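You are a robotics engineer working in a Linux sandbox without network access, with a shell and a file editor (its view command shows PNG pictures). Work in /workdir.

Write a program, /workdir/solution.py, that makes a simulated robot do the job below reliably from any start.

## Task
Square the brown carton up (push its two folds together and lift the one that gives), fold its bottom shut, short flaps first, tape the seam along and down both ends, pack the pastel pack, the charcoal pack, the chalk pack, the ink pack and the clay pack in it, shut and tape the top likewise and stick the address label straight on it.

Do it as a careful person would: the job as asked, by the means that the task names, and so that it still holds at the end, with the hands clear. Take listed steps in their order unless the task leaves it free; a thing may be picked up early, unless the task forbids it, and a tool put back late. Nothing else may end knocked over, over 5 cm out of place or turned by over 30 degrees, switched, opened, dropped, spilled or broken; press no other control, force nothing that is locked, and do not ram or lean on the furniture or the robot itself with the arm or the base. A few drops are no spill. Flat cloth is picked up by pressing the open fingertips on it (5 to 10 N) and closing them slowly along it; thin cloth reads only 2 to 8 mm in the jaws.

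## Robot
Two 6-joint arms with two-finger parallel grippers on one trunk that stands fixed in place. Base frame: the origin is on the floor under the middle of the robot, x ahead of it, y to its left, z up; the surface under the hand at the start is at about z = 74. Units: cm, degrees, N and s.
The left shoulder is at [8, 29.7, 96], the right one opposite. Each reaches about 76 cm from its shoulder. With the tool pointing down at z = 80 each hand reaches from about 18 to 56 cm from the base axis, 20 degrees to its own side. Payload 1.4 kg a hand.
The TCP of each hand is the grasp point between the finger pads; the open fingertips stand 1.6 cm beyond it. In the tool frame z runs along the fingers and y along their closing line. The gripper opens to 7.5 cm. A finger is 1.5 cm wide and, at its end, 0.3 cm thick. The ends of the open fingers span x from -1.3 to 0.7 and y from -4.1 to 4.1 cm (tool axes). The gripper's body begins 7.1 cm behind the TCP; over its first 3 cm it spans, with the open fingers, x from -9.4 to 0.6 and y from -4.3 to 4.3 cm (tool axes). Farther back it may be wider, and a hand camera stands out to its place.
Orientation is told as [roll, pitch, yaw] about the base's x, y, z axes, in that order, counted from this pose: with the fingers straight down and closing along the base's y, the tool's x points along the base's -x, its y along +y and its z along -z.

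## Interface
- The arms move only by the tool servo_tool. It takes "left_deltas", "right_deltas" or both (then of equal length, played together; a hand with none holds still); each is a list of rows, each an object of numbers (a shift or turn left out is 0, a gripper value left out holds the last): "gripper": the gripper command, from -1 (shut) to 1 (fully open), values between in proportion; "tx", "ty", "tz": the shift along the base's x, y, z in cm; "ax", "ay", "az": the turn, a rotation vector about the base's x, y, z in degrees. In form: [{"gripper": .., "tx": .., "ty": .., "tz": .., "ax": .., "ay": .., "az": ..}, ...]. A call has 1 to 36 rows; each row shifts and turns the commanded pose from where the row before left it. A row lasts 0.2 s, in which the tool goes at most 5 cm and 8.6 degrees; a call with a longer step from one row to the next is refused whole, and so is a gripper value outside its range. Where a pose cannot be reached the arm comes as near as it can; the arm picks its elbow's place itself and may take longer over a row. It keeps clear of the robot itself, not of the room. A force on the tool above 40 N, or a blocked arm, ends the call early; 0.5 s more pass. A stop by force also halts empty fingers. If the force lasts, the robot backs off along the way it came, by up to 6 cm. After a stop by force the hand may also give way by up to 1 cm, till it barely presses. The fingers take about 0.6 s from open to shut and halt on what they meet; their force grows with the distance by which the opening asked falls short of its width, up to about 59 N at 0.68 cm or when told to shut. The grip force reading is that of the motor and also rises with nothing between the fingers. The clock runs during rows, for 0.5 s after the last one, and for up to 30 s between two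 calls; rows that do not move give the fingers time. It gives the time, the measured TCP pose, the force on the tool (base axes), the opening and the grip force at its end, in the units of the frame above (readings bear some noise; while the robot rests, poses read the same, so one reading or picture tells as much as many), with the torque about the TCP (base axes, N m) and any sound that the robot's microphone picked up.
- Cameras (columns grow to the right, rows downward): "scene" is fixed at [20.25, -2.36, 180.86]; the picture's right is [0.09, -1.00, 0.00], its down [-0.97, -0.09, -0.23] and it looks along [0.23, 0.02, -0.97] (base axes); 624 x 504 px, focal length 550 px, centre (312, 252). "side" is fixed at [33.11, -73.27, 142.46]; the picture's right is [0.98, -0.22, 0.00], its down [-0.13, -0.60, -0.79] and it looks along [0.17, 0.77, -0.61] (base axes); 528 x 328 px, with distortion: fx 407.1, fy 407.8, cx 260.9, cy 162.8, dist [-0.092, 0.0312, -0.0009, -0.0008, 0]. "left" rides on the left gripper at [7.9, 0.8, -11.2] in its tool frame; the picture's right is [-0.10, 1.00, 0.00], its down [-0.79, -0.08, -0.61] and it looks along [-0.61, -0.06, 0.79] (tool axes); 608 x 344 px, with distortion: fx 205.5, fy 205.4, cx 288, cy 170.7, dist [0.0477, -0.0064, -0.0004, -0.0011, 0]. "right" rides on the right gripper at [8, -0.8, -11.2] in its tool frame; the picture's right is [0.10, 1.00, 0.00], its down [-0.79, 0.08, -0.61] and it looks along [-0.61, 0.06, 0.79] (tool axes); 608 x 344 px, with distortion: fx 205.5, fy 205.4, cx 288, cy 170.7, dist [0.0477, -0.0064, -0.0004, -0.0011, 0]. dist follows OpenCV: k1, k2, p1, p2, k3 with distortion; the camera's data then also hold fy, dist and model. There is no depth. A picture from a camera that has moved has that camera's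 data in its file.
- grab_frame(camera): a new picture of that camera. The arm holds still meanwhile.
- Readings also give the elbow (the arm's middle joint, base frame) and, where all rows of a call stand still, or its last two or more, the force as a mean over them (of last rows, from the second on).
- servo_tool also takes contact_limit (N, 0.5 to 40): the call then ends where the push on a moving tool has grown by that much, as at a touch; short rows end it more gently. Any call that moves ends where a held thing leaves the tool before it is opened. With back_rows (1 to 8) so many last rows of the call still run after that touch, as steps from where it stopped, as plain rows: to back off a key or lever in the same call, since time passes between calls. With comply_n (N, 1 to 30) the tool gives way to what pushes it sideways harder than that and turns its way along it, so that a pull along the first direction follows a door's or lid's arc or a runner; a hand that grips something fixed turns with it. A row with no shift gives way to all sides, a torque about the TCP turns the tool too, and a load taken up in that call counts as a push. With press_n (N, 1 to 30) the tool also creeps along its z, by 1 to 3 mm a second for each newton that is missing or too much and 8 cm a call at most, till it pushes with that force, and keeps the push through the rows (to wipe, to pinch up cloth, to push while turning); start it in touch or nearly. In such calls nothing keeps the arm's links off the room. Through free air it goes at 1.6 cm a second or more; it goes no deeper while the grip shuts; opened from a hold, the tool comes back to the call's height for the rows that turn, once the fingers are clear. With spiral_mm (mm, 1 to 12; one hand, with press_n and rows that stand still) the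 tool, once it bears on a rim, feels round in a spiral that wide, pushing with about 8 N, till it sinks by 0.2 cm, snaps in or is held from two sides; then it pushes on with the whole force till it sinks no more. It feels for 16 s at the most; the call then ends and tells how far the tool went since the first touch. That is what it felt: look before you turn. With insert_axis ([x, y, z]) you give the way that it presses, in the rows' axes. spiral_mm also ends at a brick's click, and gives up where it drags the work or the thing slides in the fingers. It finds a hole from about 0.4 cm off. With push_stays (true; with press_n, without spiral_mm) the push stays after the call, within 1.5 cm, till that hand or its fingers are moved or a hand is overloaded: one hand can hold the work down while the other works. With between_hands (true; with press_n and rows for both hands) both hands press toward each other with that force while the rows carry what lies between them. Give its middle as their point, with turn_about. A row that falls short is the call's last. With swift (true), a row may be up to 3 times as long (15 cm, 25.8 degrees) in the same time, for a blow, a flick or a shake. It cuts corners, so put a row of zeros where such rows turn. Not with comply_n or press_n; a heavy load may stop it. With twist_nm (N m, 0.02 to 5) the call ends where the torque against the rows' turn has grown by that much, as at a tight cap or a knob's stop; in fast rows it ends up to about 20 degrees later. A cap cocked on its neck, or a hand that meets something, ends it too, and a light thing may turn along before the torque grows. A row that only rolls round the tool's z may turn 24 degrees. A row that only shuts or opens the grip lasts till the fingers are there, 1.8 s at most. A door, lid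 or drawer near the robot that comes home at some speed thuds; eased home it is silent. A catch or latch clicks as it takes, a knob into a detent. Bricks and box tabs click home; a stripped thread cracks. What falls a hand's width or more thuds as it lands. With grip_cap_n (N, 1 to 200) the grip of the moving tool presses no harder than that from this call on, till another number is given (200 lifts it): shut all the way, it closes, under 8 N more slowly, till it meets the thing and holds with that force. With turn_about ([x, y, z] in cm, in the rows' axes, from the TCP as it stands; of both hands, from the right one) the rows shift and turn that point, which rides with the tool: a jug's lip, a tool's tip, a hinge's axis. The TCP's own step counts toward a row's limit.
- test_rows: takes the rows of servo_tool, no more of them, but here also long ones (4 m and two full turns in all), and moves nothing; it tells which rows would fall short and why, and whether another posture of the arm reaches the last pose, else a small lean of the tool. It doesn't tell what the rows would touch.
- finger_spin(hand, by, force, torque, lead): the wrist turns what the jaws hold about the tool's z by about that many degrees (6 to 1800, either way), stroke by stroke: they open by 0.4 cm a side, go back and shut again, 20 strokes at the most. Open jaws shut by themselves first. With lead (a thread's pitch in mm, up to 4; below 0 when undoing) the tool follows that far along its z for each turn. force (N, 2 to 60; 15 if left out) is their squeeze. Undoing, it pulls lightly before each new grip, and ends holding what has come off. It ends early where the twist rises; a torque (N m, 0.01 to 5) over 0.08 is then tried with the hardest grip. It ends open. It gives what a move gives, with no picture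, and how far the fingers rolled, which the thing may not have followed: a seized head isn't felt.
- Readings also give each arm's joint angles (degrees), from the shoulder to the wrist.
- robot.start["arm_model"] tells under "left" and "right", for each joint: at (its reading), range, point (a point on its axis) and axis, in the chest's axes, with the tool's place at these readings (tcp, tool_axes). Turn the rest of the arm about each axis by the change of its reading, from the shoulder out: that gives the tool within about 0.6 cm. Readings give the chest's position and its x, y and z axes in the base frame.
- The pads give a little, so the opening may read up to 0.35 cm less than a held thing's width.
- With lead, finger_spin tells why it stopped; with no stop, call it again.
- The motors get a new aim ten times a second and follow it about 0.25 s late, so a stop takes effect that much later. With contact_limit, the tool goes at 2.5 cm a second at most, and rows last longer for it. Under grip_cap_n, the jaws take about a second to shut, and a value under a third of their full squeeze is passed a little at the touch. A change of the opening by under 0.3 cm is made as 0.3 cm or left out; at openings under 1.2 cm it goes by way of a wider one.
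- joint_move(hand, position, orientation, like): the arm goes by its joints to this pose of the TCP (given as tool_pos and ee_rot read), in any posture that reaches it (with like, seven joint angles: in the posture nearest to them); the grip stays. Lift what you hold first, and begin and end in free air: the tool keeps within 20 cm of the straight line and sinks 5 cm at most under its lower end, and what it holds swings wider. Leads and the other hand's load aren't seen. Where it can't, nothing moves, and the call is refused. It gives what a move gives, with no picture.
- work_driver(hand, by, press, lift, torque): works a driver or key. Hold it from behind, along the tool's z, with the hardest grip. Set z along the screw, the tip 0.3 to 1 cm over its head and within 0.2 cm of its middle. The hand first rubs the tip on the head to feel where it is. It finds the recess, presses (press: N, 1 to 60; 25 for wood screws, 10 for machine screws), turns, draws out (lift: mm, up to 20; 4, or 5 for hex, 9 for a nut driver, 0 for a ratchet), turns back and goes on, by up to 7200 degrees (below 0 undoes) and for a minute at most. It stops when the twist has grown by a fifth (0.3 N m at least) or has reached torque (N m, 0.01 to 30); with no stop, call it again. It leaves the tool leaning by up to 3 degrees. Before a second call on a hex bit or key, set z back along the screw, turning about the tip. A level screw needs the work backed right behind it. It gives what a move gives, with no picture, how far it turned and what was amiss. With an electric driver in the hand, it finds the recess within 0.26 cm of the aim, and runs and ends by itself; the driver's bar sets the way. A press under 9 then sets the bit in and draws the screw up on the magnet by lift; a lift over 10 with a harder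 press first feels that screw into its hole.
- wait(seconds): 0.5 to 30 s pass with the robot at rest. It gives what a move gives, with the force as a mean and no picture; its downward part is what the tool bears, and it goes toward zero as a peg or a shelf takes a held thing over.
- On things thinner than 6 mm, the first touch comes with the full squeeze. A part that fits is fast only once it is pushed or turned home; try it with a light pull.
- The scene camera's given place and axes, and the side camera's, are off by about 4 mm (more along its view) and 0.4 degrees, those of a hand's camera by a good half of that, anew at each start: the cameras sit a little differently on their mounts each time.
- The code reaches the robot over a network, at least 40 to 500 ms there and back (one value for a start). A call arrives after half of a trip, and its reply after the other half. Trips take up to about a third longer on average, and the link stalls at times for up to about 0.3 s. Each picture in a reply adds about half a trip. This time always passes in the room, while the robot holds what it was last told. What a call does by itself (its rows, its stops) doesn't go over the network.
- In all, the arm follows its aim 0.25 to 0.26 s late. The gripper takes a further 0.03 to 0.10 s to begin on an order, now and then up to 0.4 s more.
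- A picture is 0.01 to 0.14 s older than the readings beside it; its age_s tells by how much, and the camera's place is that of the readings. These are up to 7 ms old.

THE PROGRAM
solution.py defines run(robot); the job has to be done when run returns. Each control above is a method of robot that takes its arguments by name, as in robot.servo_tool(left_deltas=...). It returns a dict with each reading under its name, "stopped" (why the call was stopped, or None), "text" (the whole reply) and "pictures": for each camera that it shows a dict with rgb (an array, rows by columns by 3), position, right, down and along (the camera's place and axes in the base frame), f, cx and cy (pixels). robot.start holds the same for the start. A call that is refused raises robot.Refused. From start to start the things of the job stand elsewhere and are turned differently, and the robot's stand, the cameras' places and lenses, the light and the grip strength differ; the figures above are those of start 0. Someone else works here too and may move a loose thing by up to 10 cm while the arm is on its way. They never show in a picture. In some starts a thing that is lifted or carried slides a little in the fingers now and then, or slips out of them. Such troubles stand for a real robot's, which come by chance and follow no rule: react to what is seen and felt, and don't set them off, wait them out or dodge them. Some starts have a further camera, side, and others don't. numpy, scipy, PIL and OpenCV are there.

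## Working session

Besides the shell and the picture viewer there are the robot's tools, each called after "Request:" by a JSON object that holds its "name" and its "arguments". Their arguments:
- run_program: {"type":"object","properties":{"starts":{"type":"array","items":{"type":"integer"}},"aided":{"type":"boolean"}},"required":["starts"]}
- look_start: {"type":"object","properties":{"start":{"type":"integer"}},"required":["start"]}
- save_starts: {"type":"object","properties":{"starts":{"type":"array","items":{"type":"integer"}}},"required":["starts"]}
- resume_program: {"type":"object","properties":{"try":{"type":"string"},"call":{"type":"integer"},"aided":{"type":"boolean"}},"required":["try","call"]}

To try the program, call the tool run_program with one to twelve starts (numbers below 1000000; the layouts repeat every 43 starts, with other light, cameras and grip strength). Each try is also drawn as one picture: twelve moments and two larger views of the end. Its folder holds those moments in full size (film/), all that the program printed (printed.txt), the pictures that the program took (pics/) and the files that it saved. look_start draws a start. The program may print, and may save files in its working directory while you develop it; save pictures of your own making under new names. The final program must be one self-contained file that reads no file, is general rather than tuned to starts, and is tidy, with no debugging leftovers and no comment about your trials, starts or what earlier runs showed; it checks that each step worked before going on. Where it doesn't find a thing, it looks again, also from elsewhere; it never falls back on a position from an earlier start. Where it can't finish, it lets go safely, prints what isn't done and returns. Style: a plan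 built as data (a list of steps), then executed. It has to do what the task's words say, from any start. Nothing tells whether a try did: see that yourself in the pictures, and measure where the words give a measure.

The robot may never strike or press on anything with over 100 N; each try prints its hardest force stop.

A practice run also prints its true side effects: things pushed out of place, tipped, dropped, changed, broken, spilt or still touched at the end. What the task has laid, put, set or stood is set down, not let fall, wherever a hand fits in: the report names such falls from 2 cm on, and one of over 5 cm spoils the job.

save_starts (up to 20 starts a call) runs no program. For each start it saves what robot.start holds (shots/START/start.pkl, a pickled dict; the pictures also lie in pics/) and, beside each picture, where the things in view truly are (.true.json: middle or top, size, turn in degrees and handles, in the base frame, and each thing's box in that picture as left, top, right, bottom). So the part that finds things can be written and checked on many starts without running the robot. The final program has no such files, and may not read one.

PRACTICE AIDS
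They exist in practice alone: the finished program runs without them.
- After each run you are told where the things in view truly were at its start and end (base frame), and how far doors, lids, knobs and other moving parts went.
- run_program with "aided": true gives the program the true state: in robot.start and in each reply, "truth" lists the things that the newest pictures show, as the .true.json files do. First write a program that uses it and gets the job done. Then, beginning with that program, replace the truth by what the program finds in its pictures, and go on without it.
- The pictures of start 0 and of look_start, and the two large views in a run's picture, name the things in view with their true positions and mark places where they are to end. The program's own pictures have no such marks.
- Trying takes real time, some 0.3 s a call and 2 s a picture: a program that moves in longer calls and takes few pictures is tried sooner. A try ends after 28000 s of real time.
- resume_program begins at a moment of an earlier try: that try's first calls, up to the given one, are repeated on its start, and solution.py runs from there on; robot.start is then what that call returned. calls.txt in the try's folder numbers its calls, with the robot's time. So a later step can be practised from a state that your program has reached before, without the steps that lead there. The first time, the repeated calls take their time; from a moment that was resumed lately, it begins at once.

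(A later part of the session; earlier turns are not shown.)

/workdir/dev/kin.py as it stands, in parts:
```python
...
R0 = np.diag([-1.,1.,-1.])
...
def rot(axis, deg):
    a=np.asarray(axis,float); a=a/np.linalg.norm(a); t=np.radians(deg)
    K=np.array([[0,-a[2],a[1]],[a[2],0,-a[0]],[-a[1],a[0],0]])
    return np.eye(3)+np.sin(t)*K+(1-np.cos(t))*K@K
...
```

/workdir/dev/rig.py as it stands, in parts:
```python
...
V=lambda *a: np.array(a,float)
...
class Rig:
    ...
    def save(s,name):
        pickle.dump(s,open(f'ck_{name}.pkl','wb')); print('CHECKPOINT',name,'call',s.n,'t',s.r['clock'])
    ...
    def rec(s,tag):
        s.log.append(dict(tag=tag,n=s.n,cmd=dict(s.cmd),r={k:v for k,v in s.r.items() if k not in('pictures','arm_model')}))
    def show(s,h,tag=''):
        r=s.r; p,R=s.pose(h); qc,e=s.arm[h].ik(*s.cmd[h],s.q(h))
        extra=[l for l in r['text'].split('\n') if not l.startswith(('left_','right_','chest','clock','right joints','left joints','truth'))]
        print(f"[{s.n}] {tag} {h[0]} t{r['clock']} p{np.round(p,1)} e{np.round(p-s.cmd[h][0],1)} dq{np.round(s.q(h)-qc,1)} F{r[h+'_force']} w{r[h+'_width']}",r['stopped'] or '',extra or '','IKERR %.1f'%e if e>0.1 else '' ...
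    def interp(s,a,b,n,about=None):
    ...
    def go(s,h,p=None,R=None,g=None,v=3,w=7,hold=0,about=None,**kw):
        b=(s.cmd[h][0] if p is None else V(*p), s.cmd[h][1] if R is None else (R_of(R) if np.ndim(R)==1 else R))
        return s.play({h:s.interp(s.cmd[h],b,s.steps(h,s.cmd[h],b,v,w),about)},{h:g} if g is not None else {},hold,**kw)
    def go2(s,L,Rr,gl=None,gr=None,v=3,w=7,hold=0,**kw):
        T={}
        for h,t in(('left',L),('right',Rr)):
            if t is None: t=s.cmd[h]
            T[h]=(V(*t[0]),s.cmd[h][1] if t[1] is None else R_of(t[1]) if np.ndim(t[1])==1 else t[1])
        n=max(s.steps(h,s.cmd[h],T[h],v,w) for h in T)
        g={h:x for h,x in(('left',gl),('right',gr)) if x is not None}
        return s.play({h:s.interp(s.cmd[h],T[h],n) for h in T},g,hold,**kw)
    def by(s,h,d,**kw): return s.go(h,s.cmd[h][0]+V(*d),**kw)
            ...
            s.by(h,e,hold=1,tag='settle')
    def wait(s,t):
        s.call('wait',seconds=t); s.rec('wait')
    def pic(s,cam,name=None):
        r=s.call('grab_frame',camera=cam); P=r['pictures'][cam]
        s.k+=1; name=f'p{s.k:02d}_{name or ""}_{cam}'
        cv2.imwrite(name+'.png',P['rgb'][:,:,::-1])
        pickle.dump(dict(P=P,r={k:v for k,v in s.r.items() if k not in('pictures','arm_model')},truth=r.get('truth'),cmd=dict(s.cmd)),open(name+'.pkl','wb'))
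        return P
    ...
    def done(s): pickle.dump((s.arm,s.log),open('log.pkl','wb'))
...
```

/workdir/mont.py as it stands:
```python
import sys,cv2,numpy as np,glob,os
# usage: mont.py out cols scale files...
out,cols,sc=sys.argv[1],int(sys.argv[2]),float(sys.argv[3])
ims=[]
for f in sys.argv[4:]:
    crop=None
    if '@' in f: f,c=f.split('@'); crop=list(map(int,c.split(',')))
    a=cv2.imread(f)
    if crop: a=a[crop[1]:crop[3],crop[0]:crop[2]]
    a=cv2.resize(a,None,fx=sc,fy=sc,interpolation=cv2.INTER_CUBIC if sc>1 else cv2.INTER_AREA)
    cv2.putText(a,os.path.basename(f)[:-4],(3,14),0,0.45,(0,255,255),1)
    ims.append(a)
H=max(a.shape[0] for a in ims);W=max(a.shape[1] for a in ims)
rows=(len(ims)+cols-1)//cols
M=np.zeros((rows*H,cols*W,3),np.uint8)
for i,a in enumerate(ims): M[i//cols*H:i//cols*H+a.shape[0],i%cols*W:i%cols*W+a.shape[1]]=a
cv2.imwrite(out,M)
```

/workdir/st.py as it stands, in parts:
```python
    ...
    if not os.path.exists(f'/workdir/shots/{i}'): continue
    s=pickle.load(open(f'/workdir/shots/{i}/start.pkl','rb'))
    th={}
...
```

Request:
{"name": "resume_program", "arguments": {"try": "006_start47", "call": 9, "aided": true}}

```text
start 47: the program crashed; ended at 16 s after 4 calls; force stops 0; side effects: parcel left is still touched; parcel back is still touched; picture: runs/007_start47/film.png
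truly, at the start (base frame, cm): brown carton middle [40.5, 5.5, 74.2], turned -90.0 degrees; pastel pack middle [35.9, 23.8, 75.2], turned -16.0 degrees; brown carton inside top [36.0, 5.5, 81.8], turned -90.0 degrees; charcoal pack middle [31.1, 35.8, 75.1], turned -125.0 degrees; chalk pack middle [58.0, 35.6, 75.4], turned -139.0 degrees; ink pack middle [47.5, 28.8, 76.0], turned 31.0 degrees; clay pack middle [60.2, 21.6, 75.2], turned 34.0 degrees; address label middle [64.5, -21.0, 81.5], turned -90.0 degrees; red tape gun middle [42.4, -29.6, 76.9], turned 2.0 degrees; yellow t-shirt middle [48.1, -52.8, 77.2], its own corners (two of the hem, then the upper outer ends) [[48.9, -64.4, 74.2], [51.4, -50.5, 74.1], [43.4, -51.8, 74.1], [50.9, -56.8, 76.3]], the middle of its top edge [47.1, -60.8, 77.8], 20% lying open; brown carton left bottom flap middle [32.0, 9.0, 74.8], turned to 0.0 degrees (shut 90.0, open 0.0); brown carton left wall middle [40.5, 9.0, 74.8], turned to 2.0 degrees (shut 90.0, open 0.0); brown carton right bottom flap middle [32.0, -13.0, 74.4], turned to -0.0 degrees (shut 90.0, open 0.0); brown carton front bottom flap middle [31.6, 5.5, 74.2], turned to 0.0 degrees (shut 90.0, open 0.0); brown carton right wall middle [40.5, -13.0, 74.4], turned to 2.0 degrees (shut 90.0, open 0.0); brown carton left top flap middle [49.0, 9.0, 74.8], turned to 0.0 degrees (shut 90.0, open 0.0)
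truly, at the end (base frame, cm): brown carton middle [40.5, 5.4, 74.2], turned -90.0 degrees; pastel pack middle [35.9, 23.8, 75.2], turned -16.0 degrees; brown carton inside top [36.0, 5.4, 81.8], turned -90.0 degrees; charcoal pack middle [31.1, 35.8, 75.1], turned -125.0 degrees; chalk pack middle [58.0, 35.6, 75.4], turned -139.0 degrees; ink pack middle [47.5, 28.8, 76.0], turned 31.0 degrees; clay pack middle [60.2, 21.6, 75.2], turned 34.0 degrees; address label middle [64.5, -21.0, 81.5], turned -90.0 degrees; brown carton left wall middle [40.5, 8.9, 74.8], turned to 2.0 degrees (shut 90.0, open 0.0); brown carton right wall middle [40.5, -13.1, 74.4], turned to 2.0 degrees (shut 90.0, open 0.0); red tape gun middle [43.3, -30.1, 76.9], turned 1.0 degrees; brown carton right top flap middle [49.0, -13.1, 74.4], turned to -0.0 degrees (shut 90.0, open 0.0); brown carton left top flap middle [49.0, 8.9, 74.8], turned to 0.0 degrees (shut 90.0, open 0.0); brown carton back wall middle [40.5, -9.6, 75.1], turned to 178.0 degrees (shut 90.0, open 0.0); brown carton left bottom flap middle [32.0, 8.9, 74.8], turned to 0.0 degrees (shut 90.0, open 0.0); brown carton right bottom flap middle [32.0, -13.1, 74.4], turned to -0.0 degrees (shut 90.0, open 0.0)
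truly, parts that move: brown carton left bottom flap turns from 90 (shut) to 0 (open) degrees: 0 at the start, 0 to 0 on the way, 0 at the end; brown carton left wall turns from 90 (shut) to 0 (open) degrees: 2 at the start, 2 to 2 on the way, 2 at the end; brown carton right bottom flap turns from 90 (shut) to 0 (open) degrees: -0 at the start, -0 to -0 on the way, -0 at the end; brown carton front bottom flap turns from 90 (shut) to 0 (open) degrees: 0 at the start, 0 to 0 on the way, 0 at the end; brown carton right wall turns from 90 (shut) to 0 (open) degrees: 2 at the start, 2 to 2 on the way, 2 at the end; brown carton left top flap turns from 90 (shut) to 0 (open) degrees: 0 at the start, 0 to 0 on the way, 0 at the end; brown carton right top flap turns from 90 (shut) to 0 (open) degrees: -0 at the start, -0 to -0 on the way, -0 at the end; brown carton back wall turns from 90 (shut) to 0 (open) degrees: 178 at the start, 178 to 178 on the way, 178 at the end
[10]  l t11.7 p[40.7 16.8 75.7] e[0.2 2.3 0.5] dq[-1.9 -1.7  0.8  1.4  3.6 -0.6] F[-3.6, 7.0, 5.7] w0.0   
[10]  r t11.7 p[ 40.9 -20.8  75.6] e[ 0.4 -2.3  0.5] dq[-2.  -1.3  0.2  1.   3.5 -0.8] F[-2.5, -7.3, 6.3] w0.0   
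     walls [('left wall', [40.5, 8.9, 74.8], 2.0), ('right wall', [40.5, -13.1, 74.4], 2.0)]
[11]  l t13.0 p[40.6 16.6 75.6] e[0.1 4.1 0.4] dq[-2.9 -2.   1.2  2.8  7.  -0.5] F[-1.2, 10.8, 5.7] w0.0   
[11]  r t13.0 p[ 40.8 -20.6  75.7] e[ 0.3 -4.1  0.5] dq[-3.  -1.9  0.6  2.2  7.4 -0.6] F[-3.0, -11.5, 5.4] w0.0   
     walls [('left wall', [40.5, 8.9, 74.8], 2.0), ('right wall', [40.5, -13.1, 74.4], 2.0)]
[12]  l t14.3 p[40.5 16.5 75.6] e[0.  6.  0.4] dq[-3.8 -2.1  1.2  5.  10.4 -0.5] F[-1.9, 14.1, 9.1] w0.0   
[12]  r t14.3 p[ 40.8 -20.5  75.7] e[ 0.3 -6.   0.5] dq[-4.1 -2.3  0.9  3.8 11.  -0.6] F[-2.3, -14.9, 7.9] w0.0   
     walls [('left wall', [40.5, 8.9, 74.8], 2.0), ('right wall', [40.5, -13.1, 74.4], 2.0)]
[13]  l t15.7 p[40.5 16.4 75.6] e[0.  7.9 0.4] dq[-4.7 -2.2  1.5  7.1 13.5 -0.4] F[-2.1, 18.0, 8.4] w0.0   
[13]  r t15.7 p[ 40.8 -20.4  75.8] e[ 0.3 -7.9  0.6] dq[-4.9 -2.5  1.3  5.4 14.7 -0.2] F[-2.7, -17.9, 9.6] w0.0   
     walls [('left wall', [40.5, 8.9, 74.8], 2.0), ('right wall', [40.5, -13.1, 74.4], 2.0)]
Traceback (most recent call last):
  File "solution.py", line 8, in run
    g.go2(([40.5,16.5-d,75.2],None),([40.5,-20.5+d,75.2],None),v=1,hold=1); w()
    ~~~~~^^^^^^^^^^^^^^^^^^^^^^^^^^^^^^^^^^^^^^^^^^^^^^^^^^^^^^^^^^^^^^^^^
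  File "/workdir/dev/rig.py", line 86, in go2
    return s.play({h:s.interp(s.cmd[h],T[h],n) for h in T},g,hold,**kw)
           ~~~~~~^^^^^^^^^^^^^^^^^^^^^^^^^^^^^^^^^^^^^^^^^^^^^^^^^^^^^^
  File "/workdir/dev/rig.py", line 58, in play
    if e>0.1 or q[2]<12: raise RuntimeError(f'unreachable {h} row {j} {b[0]} {rpy_of(b[1])} q{q} e{e}')
                         ^^^^^^^^^^^^^^^^^^^^^^^^^^^^^^^^^^^^^^^^^^^^^^^^^^^^^^^^^^^^^^^^^^^^^^^^^^^^^^
RuntimeError: unreachable left row 1 [40.5  6.5 75.2] [ 0.  0. 90.] q[ 29.01  42.99 100.38  36.63  89.99 118.  ] e0.36081878764233644
```

```bash
cd /workdir; cat > dev/cam.py <<'E'
import numpy as np, cv2
class Cam:
    def __init__(s,P):
        s.o=np.array(P['position'],float); U,_,Vt=np.linalg.svd(np.array([P['right'],P['down'],P['along']],float)); s.R=U@Vt
        s.K=np.array([[P['f'],0,P['cx']],[0,P.get('fy',P['f']),P['cy']],[0,0,1.]]); s.d=np.array(P.get('dist',[0]*5),float); s.rgb=P.get('rgb')
    def proj(s,pts):
        c=(np.asarray(pts,float)-s.o)@s.R.T; z=np.maximum(c[...,2],1e-3); x=c[...,0]/z; y=c[...,1]/z
        k1,k2,p1,p2,k3=s.d; r2=np.minimum(x*x+y*y,6); f=1+r2*(k1+r2*(k2+r2*k3))
        u=x*f+2*p1*x*y+p2*(r2+2*x*x); v=y*f+p1*(r2+2*y*y)+2*p2*x*y
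        return np.stack([s.K[0,0]*u+s.K[0,2],s.K[1,1]*v+s.K[1,2]],-1)
    def ray(s,uv):
        n=cv2.undistortPointsIter(np.asarray(uv,float).reshape(-1,1,2),s.K,s.d,None,None,(3,30,1e-6)).reshape(-1,2)
        d=np.c_[n,np.ones(len(n))]@s.R; return d/np.linalg.norm(d,axis=1)[:,None]
    def onz(s,uv,z):
        d=s.ray(uv); return s.o+d*((z-s.o[2])/d[:,2])[:,None]
    def top(s,z=74,x0=10,x1=95,y0=-50,y1=50,k=4):
        xs=x1-np.arange(int((x1-x0)*k))/k; ys=y1-np.arange(int((y1-y0)*k))/k
        Xg,Yg=np.meshgrid(xs,ys,indexing='ij'); uv=s.proj(np.stack([Xg,Yg,np.full_like(Xg,z)],-1)).astype(np.float32)
        return cv2.remap(s.rgb,uv[...,0],uv[...,1],cv2.INTER_LINEAR)
E
python3 - <<'E'
import sys; sys.path.insert(0,'/workdir/dev')
from cam import *
import pickle
ims=[]
for i in range(40):
    s=pickle.load(open(f'/workdir/shots/{i}/start.pkl','rb'))
    a=Cam(s['pictures']['scene']).top(k=3.2)[:,:,::-1].copy()
    for x in (20,40,60,80): cv2.line(a,(0,int((95-x)*3.2)),(8,int((95-x)*3.2)),(0,0,255))
    cv2.line(a,(160,260),(160,272),(0,0,255))
    cv2.putText(a,str(i),(3,14),0,0.5,(0,255,255),1); ims.append(a)
for k in (0,20): cv2.imwrite(f'/workdir/v/t{k}.png',np.vstack([np.hstack(ims[k+j:k+j+5]) for j in range(0,20,5)]))
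E
```

```text
(no output)
```

View /workdir/v/t0.png

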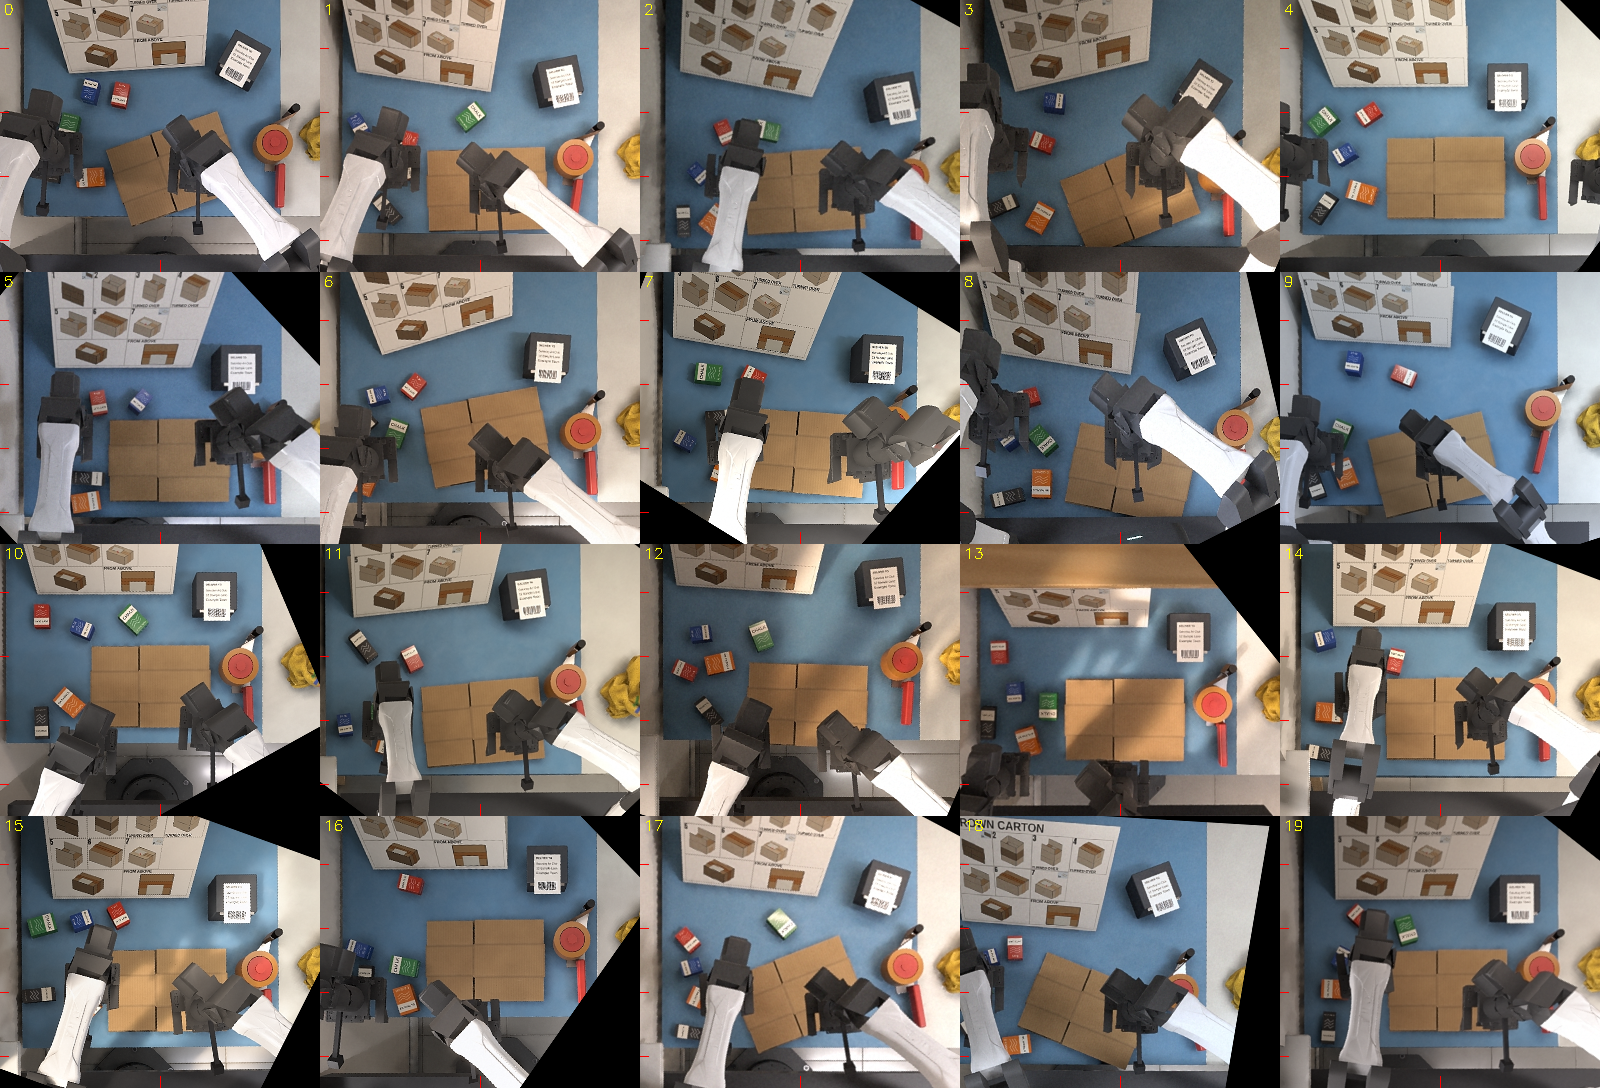

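View /workdir/v/t20.png

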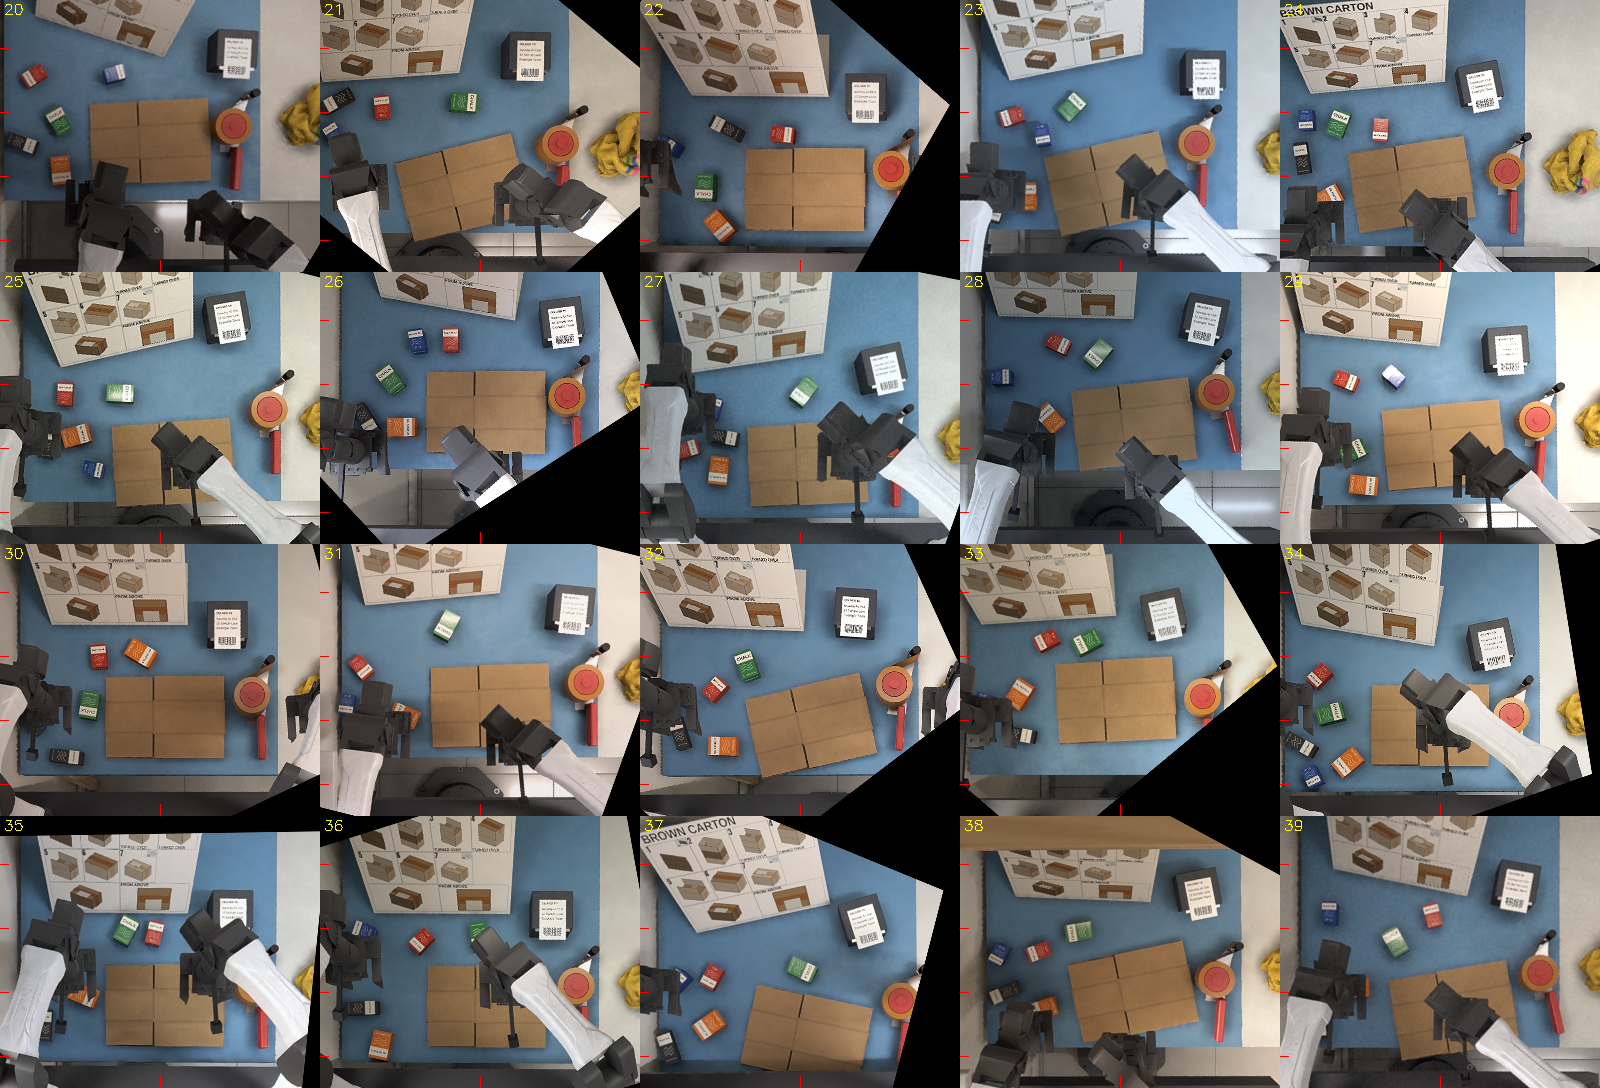

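```bash
cd /workdir
cat > solution.py <<'E'
import sys; sys.path.insert(0,'/workdir/dev')
from rig import *
def run(robot):
    g=Rig(robot)
    c=V(33.1,3.2,74); psi=-80; Rc=rot(Z,psi+90); u=Rc@-Y
    def w(): print('     walls',[(k[13:],t['centre'],t['now']) for k,t in g.truth.items() if k.endswith('left wall') or k.endswith('right wall')])
    tilt=40
    RL=Rc@rot(X,-tilt)@R0; RR=Rc@rot(X,tilt)@R0
    def both(l,zl,r,zr,**k):
        g.go2((c+(-11+l)*u+Z*zl-RL[:,2]*1.6,RL),(c+(26-r)*u+Z*zr-RR[:,2]*1.6,RR),**k); w()
    try:
        g.verbose=False
        both(-2,10,-2,10,gl=-1,gr=-1)
        both(-2,-0.3,-2,-0.3,v=1.5,hold=1); g.verbose=True
        both(0,-0.3,0,-0.3,v=0.5,hold=1); g.pic('left'); g.pic('right')
        g.save('touch')
        for d in (2,4,6): both(d,0,d,0,v=1,hold=1)
        g.pic('side')
        for z in (2,5): both(6,z,6,0,v=1,hold=1)
        g.pic('side')
    finally: g.done()
E
```

```text
(no output)
```

Request:
{"name": "run_program", "arguments": {"starts": [39], "aided": true}}

```text
start 39: the program ran to its end; ended at 14 s after 12 calls; force stops 1, the hardest at 40 N; side effects: parcel is still touched; parcel back is still touched; parcel left is still touched; picture: runs/008_start39/film.png
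truly, at the start (base frame, cm): brown carton middle [33.1, 3.2, 74.2], turned -80.0 degrees; pastel pack middle [41.2, 26.0, 75.2], turned -178.0 degrees; brown carton inside top [28.7, 2.5, 81.8], turned -80.0 degrees; charcoal pack middle [30.7, 37.0, 75.1], turned 94.0 degrees; chalk pack middle [55.1, 13.8, 75.4], turned -60.0 degrees; ink pack middle [63.8, 33.4, 76.0], turned -92.0 degrees; clay pack middle [63.3, 2.5, 75.2], turned -75.0 degrees; address label middle [68.5, -21.7, 81.5], turned -100.0 degrees; brown carton front bottom flap middle [24.3, 1.8, 74.2], turned to 0.0 degrees (shut 90.0, open 0.0); brown carton left bottom flap middle [24.1, 5.3, 74.8], turned to 0.0 degrees (shut 90.0, open 0.0); brown carton back bottom flap middle [26.8, -13.0, 75.1], turned to 0.0 degrees (shut 90.0, open 0.0); brown carton left wall middle [32.5, 6.7, 74.8], turned to 2.0 degrees (shut 90.0, open 0.0); brown carton back wall middle [35.6, -11.5, 75.1], turned to 178.0 degrees (shut 90.0, open 0.0); brown carton right bottom flap middle [27.8, -16.4, 74.4], turned to -0.0 degrees (shut 90.0, open 0.0); brown carton right wall middle [36.2, -15.0, 74.4], turned to 2.0 degrees (shut 90.0, open 0.0); brown carton front top flap middle [41.8, 4.7, 74.2], turned to 0.0 degrees (shut 90.0, open 0.0)
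truly, at the end (base frame, cm): brown carton middle [32.7, 0.7, 75.0], turned -78.0 degrees; pastel pack middle [41.2, 26.0, 75.2], turned -178.0 degrees; brown carton inside top [28.4, -0.6, 82.6], turned -78.0 degrees; charcoal pack middle [30.7, 37.0, 75.1], turned 94.0 degrees; chalk pack middle [55.1, 13.8, 75.4], turned -60.0 degrees; ink pack middle [63.8, 33.4, 76.0], turned -92.0 degrees; clay pack middle [63.3, 2.5, 75.2], turned -75.0 degrees; address label middle [68.5, -21.7, 81.5], turned -100.0 degrees; brown carton right wall middle [36.6, -17.4, 74.3], turned to 2.0 degrees (shut 90.0, open 0.0); brown carton back wall middle [35.9, -14.0, 75.1], turned to 178.0 degrees (shut 90.0, open 0.0); brown carton left wall middle [32.0, 4.1, 75.8], turned to 2.0 degrees (shut 90.0, open 0.0); brown carton right bottom flap middle [28.3, -19.2, 74.3], turned to 0.0 degrees (shut 90.0, open 0.0); brown carton back top flap middle [44.6, -12.1, 75.1], turned to 0.0 degrees (shut 90.0, open 0.0); brown carton back bottom flap middle [27.2, -15.9, 75.1], turned to 0.0 degrees (shut 90.0, open 0.0); brown carton left top flap middle [40.3, 5.9, 75.8], turned to 0.0 degrees (shut 90.0, open 0.0); brown carton left bottom flap middle [23.7, 2.3, 75.8], turned to 0.0 degrees (shut 90.0, open 0.0)
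truly, parts that move: brown carton front bottom flap turns from 90 (shut) to 0 (open) degrees: 0 at the start, 0 to 0 on the way, 0 at the end; brown carton left bottom flap turns from 90 (shut) to 0 (open) degrees: 0 at the start, 0 to 0 on the way, 0 at the end; brown carton back bottom flap turns from 90 (shut) to 0 (open) degrees: 0 at the start, 0 to 0 on the way, 0 at the end; brown carton left wall turns from 90 (shut) to 0 (open) degrees: 2 at the start, 2 to 2 on the way, 2 at the end; brown carton back wall turns from 90 (shut) to 0 (open) degrees: 178 at the start, 178 to 178 on the way, 178 at the end; brown carton right bottom flap turns from 90 (shut) to 0 (open) degrees: -0 at the start, -0 to -0 on the way, 0 at the end; brown carton right wall turns from 90 (shut) to 0 (open) degrees: 2 at the start, 2 to 2 on the way, 2 at the end; brown carton front top flap turns from 90 (shut) to 0 (open) degrees: 0 at the start, 0 to 0 on the way, 0 at the end
eft hand): the force on the tool passed its limit at 40 N (the readings are from after the stop); the commanded pose is now the measured one ['stops so far: 1, the hardest at 40 N', 'stopped in row 3 (left hand): the force on the tool passed its limit at 40 N (the readings are from after the stop); the commanded pose is now the measured one'] 
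[6]  r t8.0 p[ 38.  -22.4  78.8] e[ 0.5 -1.   3.6] dq[-3.7 -2.  -3.   8.8 -5.2 -2.5] F[-1.1, 0.6, 2.4] w0.0 stopped in row 3 (left hand): the force on the tool passed its limit at 40 N (the readings are from after the stop); the commanded pose is now the measured one ['stops so far: 1, the hardest at 40 N', 'stopped in row 3 (left hand): the force on the tool passed its limit at 40 N (the readings are from after the stop); the commanded pose is now the measured one'] 
     walls [('left wall', [32.5, 6.7, 74.8], 2.0), ('right wall', [36.2, -15.0, 74.4], 2.0)]
[7]  l t9.8 p[31.1 12.9 75.8] e[-0.6  1.8  0.6] dq[-3.4 -2.3  1.7  3.5 -0.7 -1.7] F[-3.8, 14.6, 15.0] w0.01  ['stops so far: 1, the hardest at 40 N'] 
[7]  r t9.8 p[ 37.7 -19.6  77.2] e[ 0.6 -0.2  2. ] dq[-1.4 -1.6 -1.5  3.7 -2.9 -1.6] F[-0.5, -1.8, 10.8] w0.0  ['stops so far: 1, the hardest at 40 N'] 
     walls [('left wall', [32.6, 4.9, 74.8], 2.0), ('right wall', [36.6, -16.7, 74.4], 2.0)]
[8]  l t11.3 p[31.1 12.6 75.8] e[-1.   3.5  0.6] dq[-5.4 -3.5  1.9  7.8  0.6 -3.1] F[-5.3, 26.5, 27.1] w0.0  ['stops so far: 1, the hardest at 40 N'] 
[8]  r t11.3 p[ 37.6 -18.7  76.9] e[ 0.9 -1.2  1.7] dq[-2.7 -1.4 -1.9  4.2 -1.2 -1.4] F[2.0, -6.4, 10.6] w0.0  ['stops so far: 1, the hardest at 40 N'] 
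     walls [('left wall', [32.6, 4.9, 74.8], 2.0), ('right wall', [36.6, -16.8, 74.4], 2.0)]
[10]  l t12.7 p[31.1 12.2 76. ] e[-1.   3.1 -1.2] dq[-3.4 -0.4  1.7  4.1  3.4 -2.6] F[-1.2, 15.7, 8.4] w0.0  ['stops so far: 1, the hardest at 40 N'] 
[10]  r t12.7 p[ 37.7 -18.6  76.9] e[ 1.  -1.1  1.7] dq[-2.5 -1.5 -1.7  3.8 -1.  -1.2] F[2.0, -5.1, 9.0] w0.0  ['stops so far: 1, the hardest at 40 N'] 
     walls [('left wall', [32.6, 4.5, 74.8], 2.0), ('right wall', [36.7, -17.1, 74.4], 2.0)]
[11]  l t14.1 p[30.4 11.8 77.5] e[-1.7  2.6 -2.7] dq[-1.4  1.8  2.3  1.9  5.1 -2.2] F[0.4, 5.7, -4.8] w0.0  ['stops so far: 1, the hardest at 40 N'] 
[11]  r t14.1 p[ 37.8 -18.6  76.8] e[ 1.  -1.1  1.5] dq[-2.3 -1.6 -1.5  3.1 -0.5 -1. ] F[1.2, -7.0, 10.6] w0.0  ['stops so far: 1, the hardest at 40 N'] 
     walls [('left wall', [32.0, 4.1, 75.8], 2.0), ('right wall', [36.7, -17.4, 74.3], 2.0)]
```

```bash
cd /workdir; d=runs/008_start39; head -5 $d/printed.txt | cut -c1-200;  python3 mont.py v/a.png 2 1.2 $d/p0*.png
```

```text
     walls [('left wall', [32.5, 6.7, 74.8], 2.0), ('right wall', [36.2, -15.0, 74.4], 2.0)]
     walls [('left wall', [32.5, 6.7, 74.8], 2.0), ('right wall', [36.2, -15.0, 74.4], 2.0)]
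[3]  l t6.5 p[30.8 16.3 75.6] e[-0.3  1.3  0.7] dq[-2.6 -1.8  0.3  3.9 -0.3 -0.9] F[-2.5, 12.8, 13.4] w0.0   
[3]  r t6.5 p[ 38.2 -23.2  78.8] e[0.4 0.2 3.9] dq[-1.8 -3.2 -1.8  7.2 -5.2 -0.2] F[-0.3, -4.3, 16.9] w0.0   
     walls [('left wall', [32.5, 6.7, 74.8], 2.0), ('right wall', [36.2, -15.0, 74.4], 2.0)]
```

View /workdir/v/a.png

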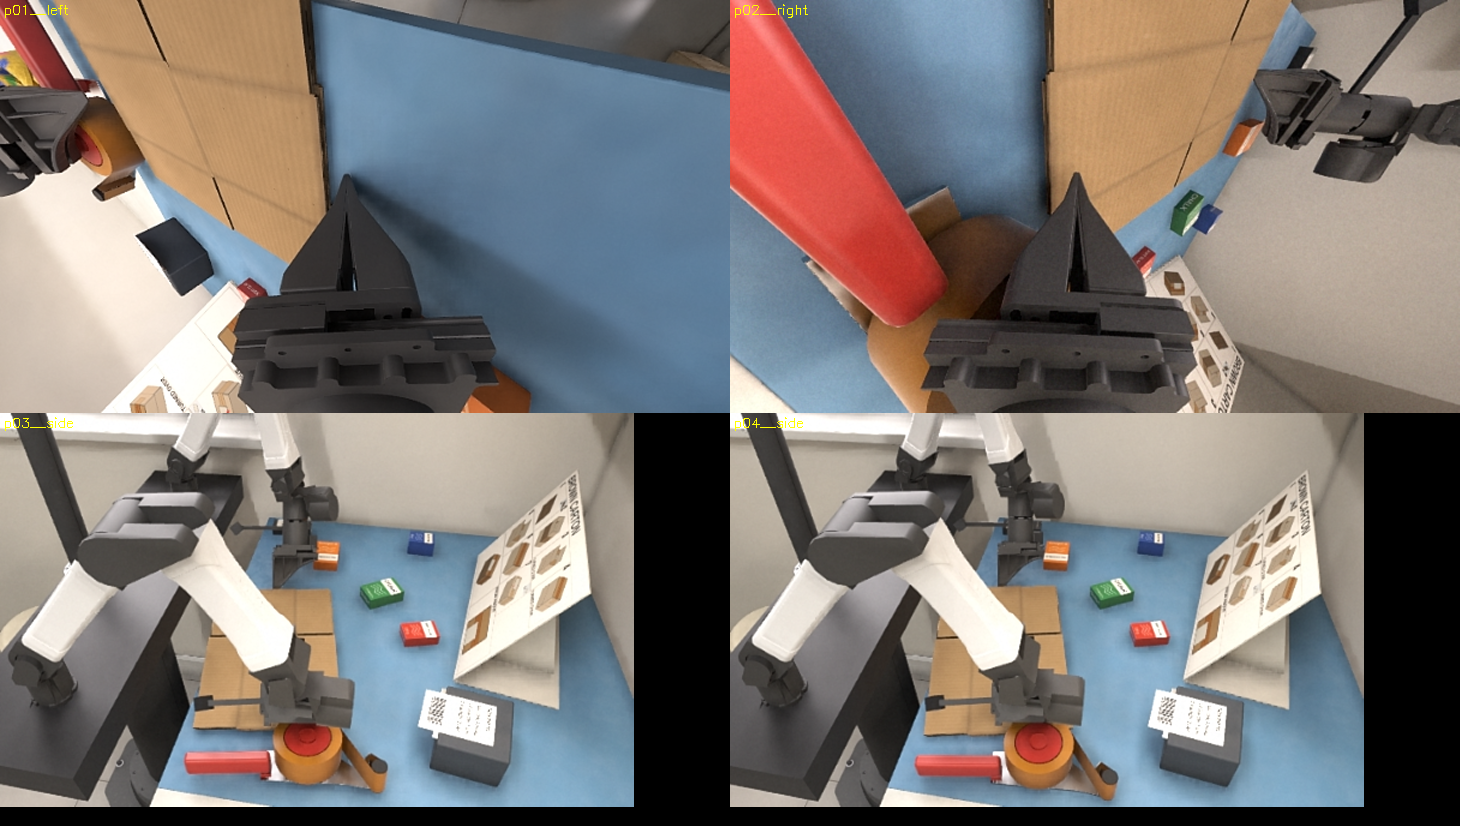

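```bash
cd /workdir; python3 - <<'E'
s=open('dev/rig.py').read()
s=s.replace("'right joints','left joints','truth'))]","'right joints','left joints','truth','stop'))]").replace("r['stopped'] or '',","(r['stopped'] or '')[:70],")
s=s.replace("""    def wait(s,t):""","""    def touch(s,h,d,lim=5):
        ok=s.go(h,s.cmd[h][0]+V(*d),v=0.4,contact_limit=lim,tag='touch')
        return not ok
    def wait(s,t):""")
open('dev/rig.py','w').write(s)
E
cat > solution.py <<'E'
import sys; sys.path.insert(0,'/workdir/dev')
from rig import *
def run(robot):
    g=Rig(robot)
    c=V(33.1,3.2,74); psi=-80; Rc=rot(Z,psi+90); u=Rc@-Y
    def w(): print('     walls',[(k[13:],t['centre'],t['now']) for k,t in g.truth.items() if k.endswith('left wall') or k.endswith('right wall')])
    RL=Rc@rot(X,-35)@R0; RR=Rc@rot(X,5)@R0
    def both(l,zl,r,zr,**k):
        g.go2((c+(-11+l)*u+Z*zl-RL[:,2]*1.6,RL),(c+(26-r)*u+Z*zr-RR[:,2]*1.6,RR),**k); w()
    try:
        g.verbose=False
        both(-1.5,10,-1.5,10,gl=-1,gr=-1)
        both(-1.5,1.5,-1.5,1.5,v=1.5,hold=1); g.verbose=True
        g.touch('left',[0,0,-3]); g.touch('right',[0,0,-3])
        g.by('right',[0,0,0.4],hold=1)
        g.by('right',-u*5,v=0.7,hold=1); w(); g.pic('left'); g.pic('right')
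        g.save('touch')
        def step(dl,dr):
            g.go2((g.cmd['left'][0]+dl,None),(g.cmd['right'][0]+dr,None),v=0.7,hold=1); w()
        step(u*1.5,-u*2)
        step(u*1+Z*1.5,-u*1)
        for i in range(4): step(u*0.7+Z*2,-u*0.5)
        g.pic('side'); g.pic('left')
    finally: g.done()
E
```

```text
(no output)
```

Request:
{"name": "run_program", "arguments": {"starts": [39], "aided": true}}

```text
start 39: the program ran to its end; ended at 22 s after 16 calls; force stops 0; side effects: parcel is still touched; parcel back is still touched; picture: runs/009_start39/film.png
truly, at the start (base frame, cm): brown carton middle [33.1, 3.2, 74.2], turned -80.0 degrees; pastel pack middle [41.2, 26.0, 75.2], turned -178.0 degrees; brown carton inside top [28.7, 2.5, 81.8], turned -80.0 degrees; charcoal pack middle [30.7, 37.0, 75.1], turned 94.0 degrees; chalk pack middle [55.1, 13.8, 75.4], turned -60.0 degrees; ink pack middle [63.8, 33.4, 76.0], turned -92.0 degrees; clay pack middle [63.3, 2.5, 75.2], turned -75.0 degrees; address label middle [68.5, -21.7, 81.5], turned -100.0 degrees; brown carton front bottom flap middle [24.3, 1.8, 74.2], turned to 0.0 degrees (shut 90.0, open 0.0); brown carton left bottom flap middle [24.1, 5.3, 74.8], turned to 0.0 degrees (shut 90.0, open 0.0); brown carton back bottom flap middle [26.8, -13.0, 75.1], turned to 0.0 degrees (shut 90.0, open 0.0); brown carton left wall middle [32.5, 6.7, 74.8], turned to 2.0 degrees (shut 90.0, open 0.0); brown carton back wall middle [35.6, -11.5, 75.1], turned to 178.0 degrees (shut 90.0, open 0.0); brown carton right bottom flap middle [27.8, -16.4, 74.4], turned to -0.0 degrees (shut 90.0, open 0.0); brown carton right wall middle [36.2, -15.0, 74.4], turned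 to 2.0 degrees (shut 90.0, open 0.0); brown carton front top flap middle [41.8, 4.7, 74.2], turned to 0.0 degrees (shut 90.0, open 0.0)
truly, at the end (base frame, cm): brown carton middle [30.9, 4.9, 78.4], turned -77.0 degrees; pastel pack middle [41.2, 26.0, 75.2], turned -178.0 degrees; brown carton inside top [27.0, 2.8, 86.1], turned -77.0 degrees; charcoal pack middle [30.7, 37.0, 75.1], turned 94.0 degrees; chalk pack middle [55.1, 13.8, 75.4], turned -60.0 degrees; ink pack middle [63.8, 33.4, 76.0], turned -92.0 degrees; clay pack middle [63.3, 2.5, 75.2], turned -75.0 degrees; address label middle [68.5, -21.7, 81.5], turned -100.0 degrees; brown carton right wall middle [35.0, -13.0, 75.9], turned to 2.0 degrees (shut 90.0, open 0.0); brown carton left wall middle [30.2, 8.2, 79.6], turned to 2.0 degrees (shut 90.0, open 0.0); brown carton right top flap middle [43.3, -11.1, 75.8], turned to -0.0 degrees (shut 90.0, open 0.0); brown carton back wall middle [34.3, -9.7, 77.1], turned to 178.0 degrees (shut 90.0, open 0.0); brown carton left top flap middle [38.4, 10.1, 79.5], turned to 0.0 degrees (shut 90.0, open 0.0); red tape gun middle [41.9, -31.0, 76.9], turned 12.0 degrees; brown carton right bottom flap middle [26.7, -14.9, 76.1], turned to -0.0 degrees (shut 90.0, open 0.0); brown carton left bottom flap middle [21.9, 6.3, 79.8], turned to 0.0 degrees (shut 90.0, open 0.0)
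truly, parts that move: brown carton front bottom flap turns from 90 (shut) to 0 (open) degrees: 0 at the start, 0 to 0 on the way, 0 at the end; brown carton left bottom flap turns from 90 (shut) to 0 (open) degrees: 0 at the start, 0 to 0 on the way, 0 at the end; brown carton back bottom flap turns from 90 (shut) to 0 (open) degrees: 0 at the start, 0 to 0 on the way, 0 at the end; brown carton left wall turns from 90 (shut) to 0 (open) degrees: 2 at the start, 2 to 2 on the way, 2 at the end; brown carton back wall turns from 90 (shut) to 0 (open) degrees: 178 at the start, 178 to 178 on the way, 178 at the end; brown carton right bottom flap turns from 90 (shut) to 0 (open) degrees: -0 at the start, -0 to -0 on the way, -0 at the end; brown carton right wall turns from 90 (shut) to 0 (open) degrees: 2 at the start, 2 to 2 on the way, 2 at the end; brown carton front top flap turns from 90 (shut) to 0 (open) degrees: 0 at the start, 0 to 0 on the way, 0 at the end
left hand): the force on the tool changed by as much  
[4] touch r t8.9 p[ 38.8 -23.7  76.4] e[0.9 0.3 2.3] dq[ 0.2 -3.3 -1.2  2.8  0.1  0.6] F[0.1, 0.8, -0.1] w0.0 stopped in row 8 (right hand): the force on the tool changed by as muc  
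[5]  r t9.9 p[ 38.5 -23.8  76.5] e[-0.2 -0.  -0.3] dq[-0.1  0.5  0.3 -0.1  0.  -0. ] F[0.9, 0.8, -0.6] w0.0   
[6]  r t12.3 p[ 37.8 -21.   76.4] e[-0.1 -2.2 -0.4] dq[-1.6  0.1  0.8  0.3  3.9 -1.9] F[0.9, -4.8, -0.5] w0.0   
     walls [('left wall', [32.2, 8.2, 74.9], 2.0), ('right wall', [35.8, -13.6, 74.4], 2.0)]
CHECKPOINT touch call 8 t 12.3
[9]  l t14.1 p[31.  16.1 75.7] e[-0.3  1.2  0. ] dq[-2.1 -0.8  0.6  1.7  0.5 -1.6] F[-1.4, 10.7, 8.6] w0.0   
[9]  r t14.1 p[ 37.4 -21.   76.5] e[-0.2 -4.1 -0.3] dq[-2.5 -0.3  1.5  1.3  7.7 -3. ] F[0.5, -9.1, -1.2] w0.0   
     walls [('left wall', [32.2, 8.1, 74.9], 2.0), ('right wall', [35.5, -13.6, 74.5], 2.0)]
[10]  l t15.5 p[31.  15.9 75.9] e[-0.5  2.1 -1.3] dq[-1.8  0.8  1.1  0.6  3.8 -2.4] F[-0.9, 8.6, 1.8] w0.0   
[10]  r t15.5 p[ 37.3 -20.9  76.7] e[-0.1 -5.  -0.1] dq[-3.  -0.5  1.5  2.2  9.4 -3.6] F[-0.4, -11.2, 0.1] w0.0   
     walls [('left wall', [32.1, 8.1, 74.9], 2.0), ('right wall', [35.5, -13.6, 74.6], 2.0)]
[11]  l t17.2 p[29.3 16.2 76.7] e[-2.3  3.  -2.5] dq[-1.7  1.8  1.9  3.5  6.4 -2.5] F[-1.8, 9.6, -2.8] w0.0   
[11]  r t17.2 p[ 37.3 -20.2  76.8] e[-0.  -4.8 -0. ] dq[-2.7 -0.7  1.4  2.1  9.5 -3.2] F[-0.3, -10.8, 0.1] w0.0   
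     walls [('left wall', [30.6, 8.6, 75.5], 2.0), ('right wall', [35.1, -12.9, 74.9], 2.0)]
[12]  l t18.8 p[29.  16.1 78.3] e[-2.7  3.6 -2.9] dq[-2.   1.9  2.3  4.9  7.5 -2.8] F[-3.5, 10.9, -2.6] w0.0   
[12]  r t18.8 p[ 37.3 -20.1  76.8] e[ 0.1 -5.2  0. ] dq[-3.2 -0.8  1.7  2.   9.5 -3.8] F[-0.4, -11.5, 0.2] w0.0   
     walls [('left wall', [30.3, 8.6, 76.8], 2.0), ('right wall', [35.0, -12.9, 75.2], 2.0)]
[13]  l t20.4 p[28.9 15.9 80.1] e[-2.9  4.1 -3.2] dq[-2.2  2.   2.5  5.9  8.1 -3.2] F[-2.1, 12.4, -2.6] w0.0   
[13]  r t20.4 p[ 37.4 -20.1  76.9] e[ 0.2 -5.7  0.1] dq[-3.4 -1.   1.8  2.1 10.6 -4.1] F[-0.1, -12.8, -0.1] w0.0   
     walls [('left wall', [30.3, 8.5, 78.2], 2.0), ('right wall', [35.1, -12.9, 75.6], 2.0)]
[14]  l t22.1 p[28.8 15.5 81.9] e[-3.1  4.4 -3.3] dq[-2.3  1.6  2.7  7.   8.6 -3.2] F[-3.1, 12.4, -1.5] w0.0   
[14]  r t22.1 p[ 37.3 -20.1  76.8] e[ 0.3 -6.2  0. ] dq[-3.8 -0.9  2.   2.2 11.5 -4.4] F[0.0, -13.6, -1.0] w0.0   
     walls [('left wall', [30.2, 8.2, 79.6], 2.0), ('right wall', [35.0, -13.0, 75.9], 2.0)]
```

```bash
cd /workdir; d=runs/009_start39; python3 mont.py v/a.png 2 2.5 $d/p01*.png@150,20,450,230 $d/p02*.png@150,20,450,230 $d/p04*.png@150,20,450,230 $d/p03*.png@130,90,430,300
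```

```text
[ WARN:0@0.007] global loadsave.cpp:275 findDecoder imread_('runs/009_start39/p01*.png'): can't open/read file: check file path/integrity
Traceback (most recent call last):
  File "/workdir/mont.py", line 9, in <module>
    if crop: a=a[crop[1]:crop[3],crop[0]:crop[2]]
               ~^^^^^^^^^^^^^^^^^^^^^^^^^^^^^^^^^
TypeError: 'NoneType' object is not subscriptable
```

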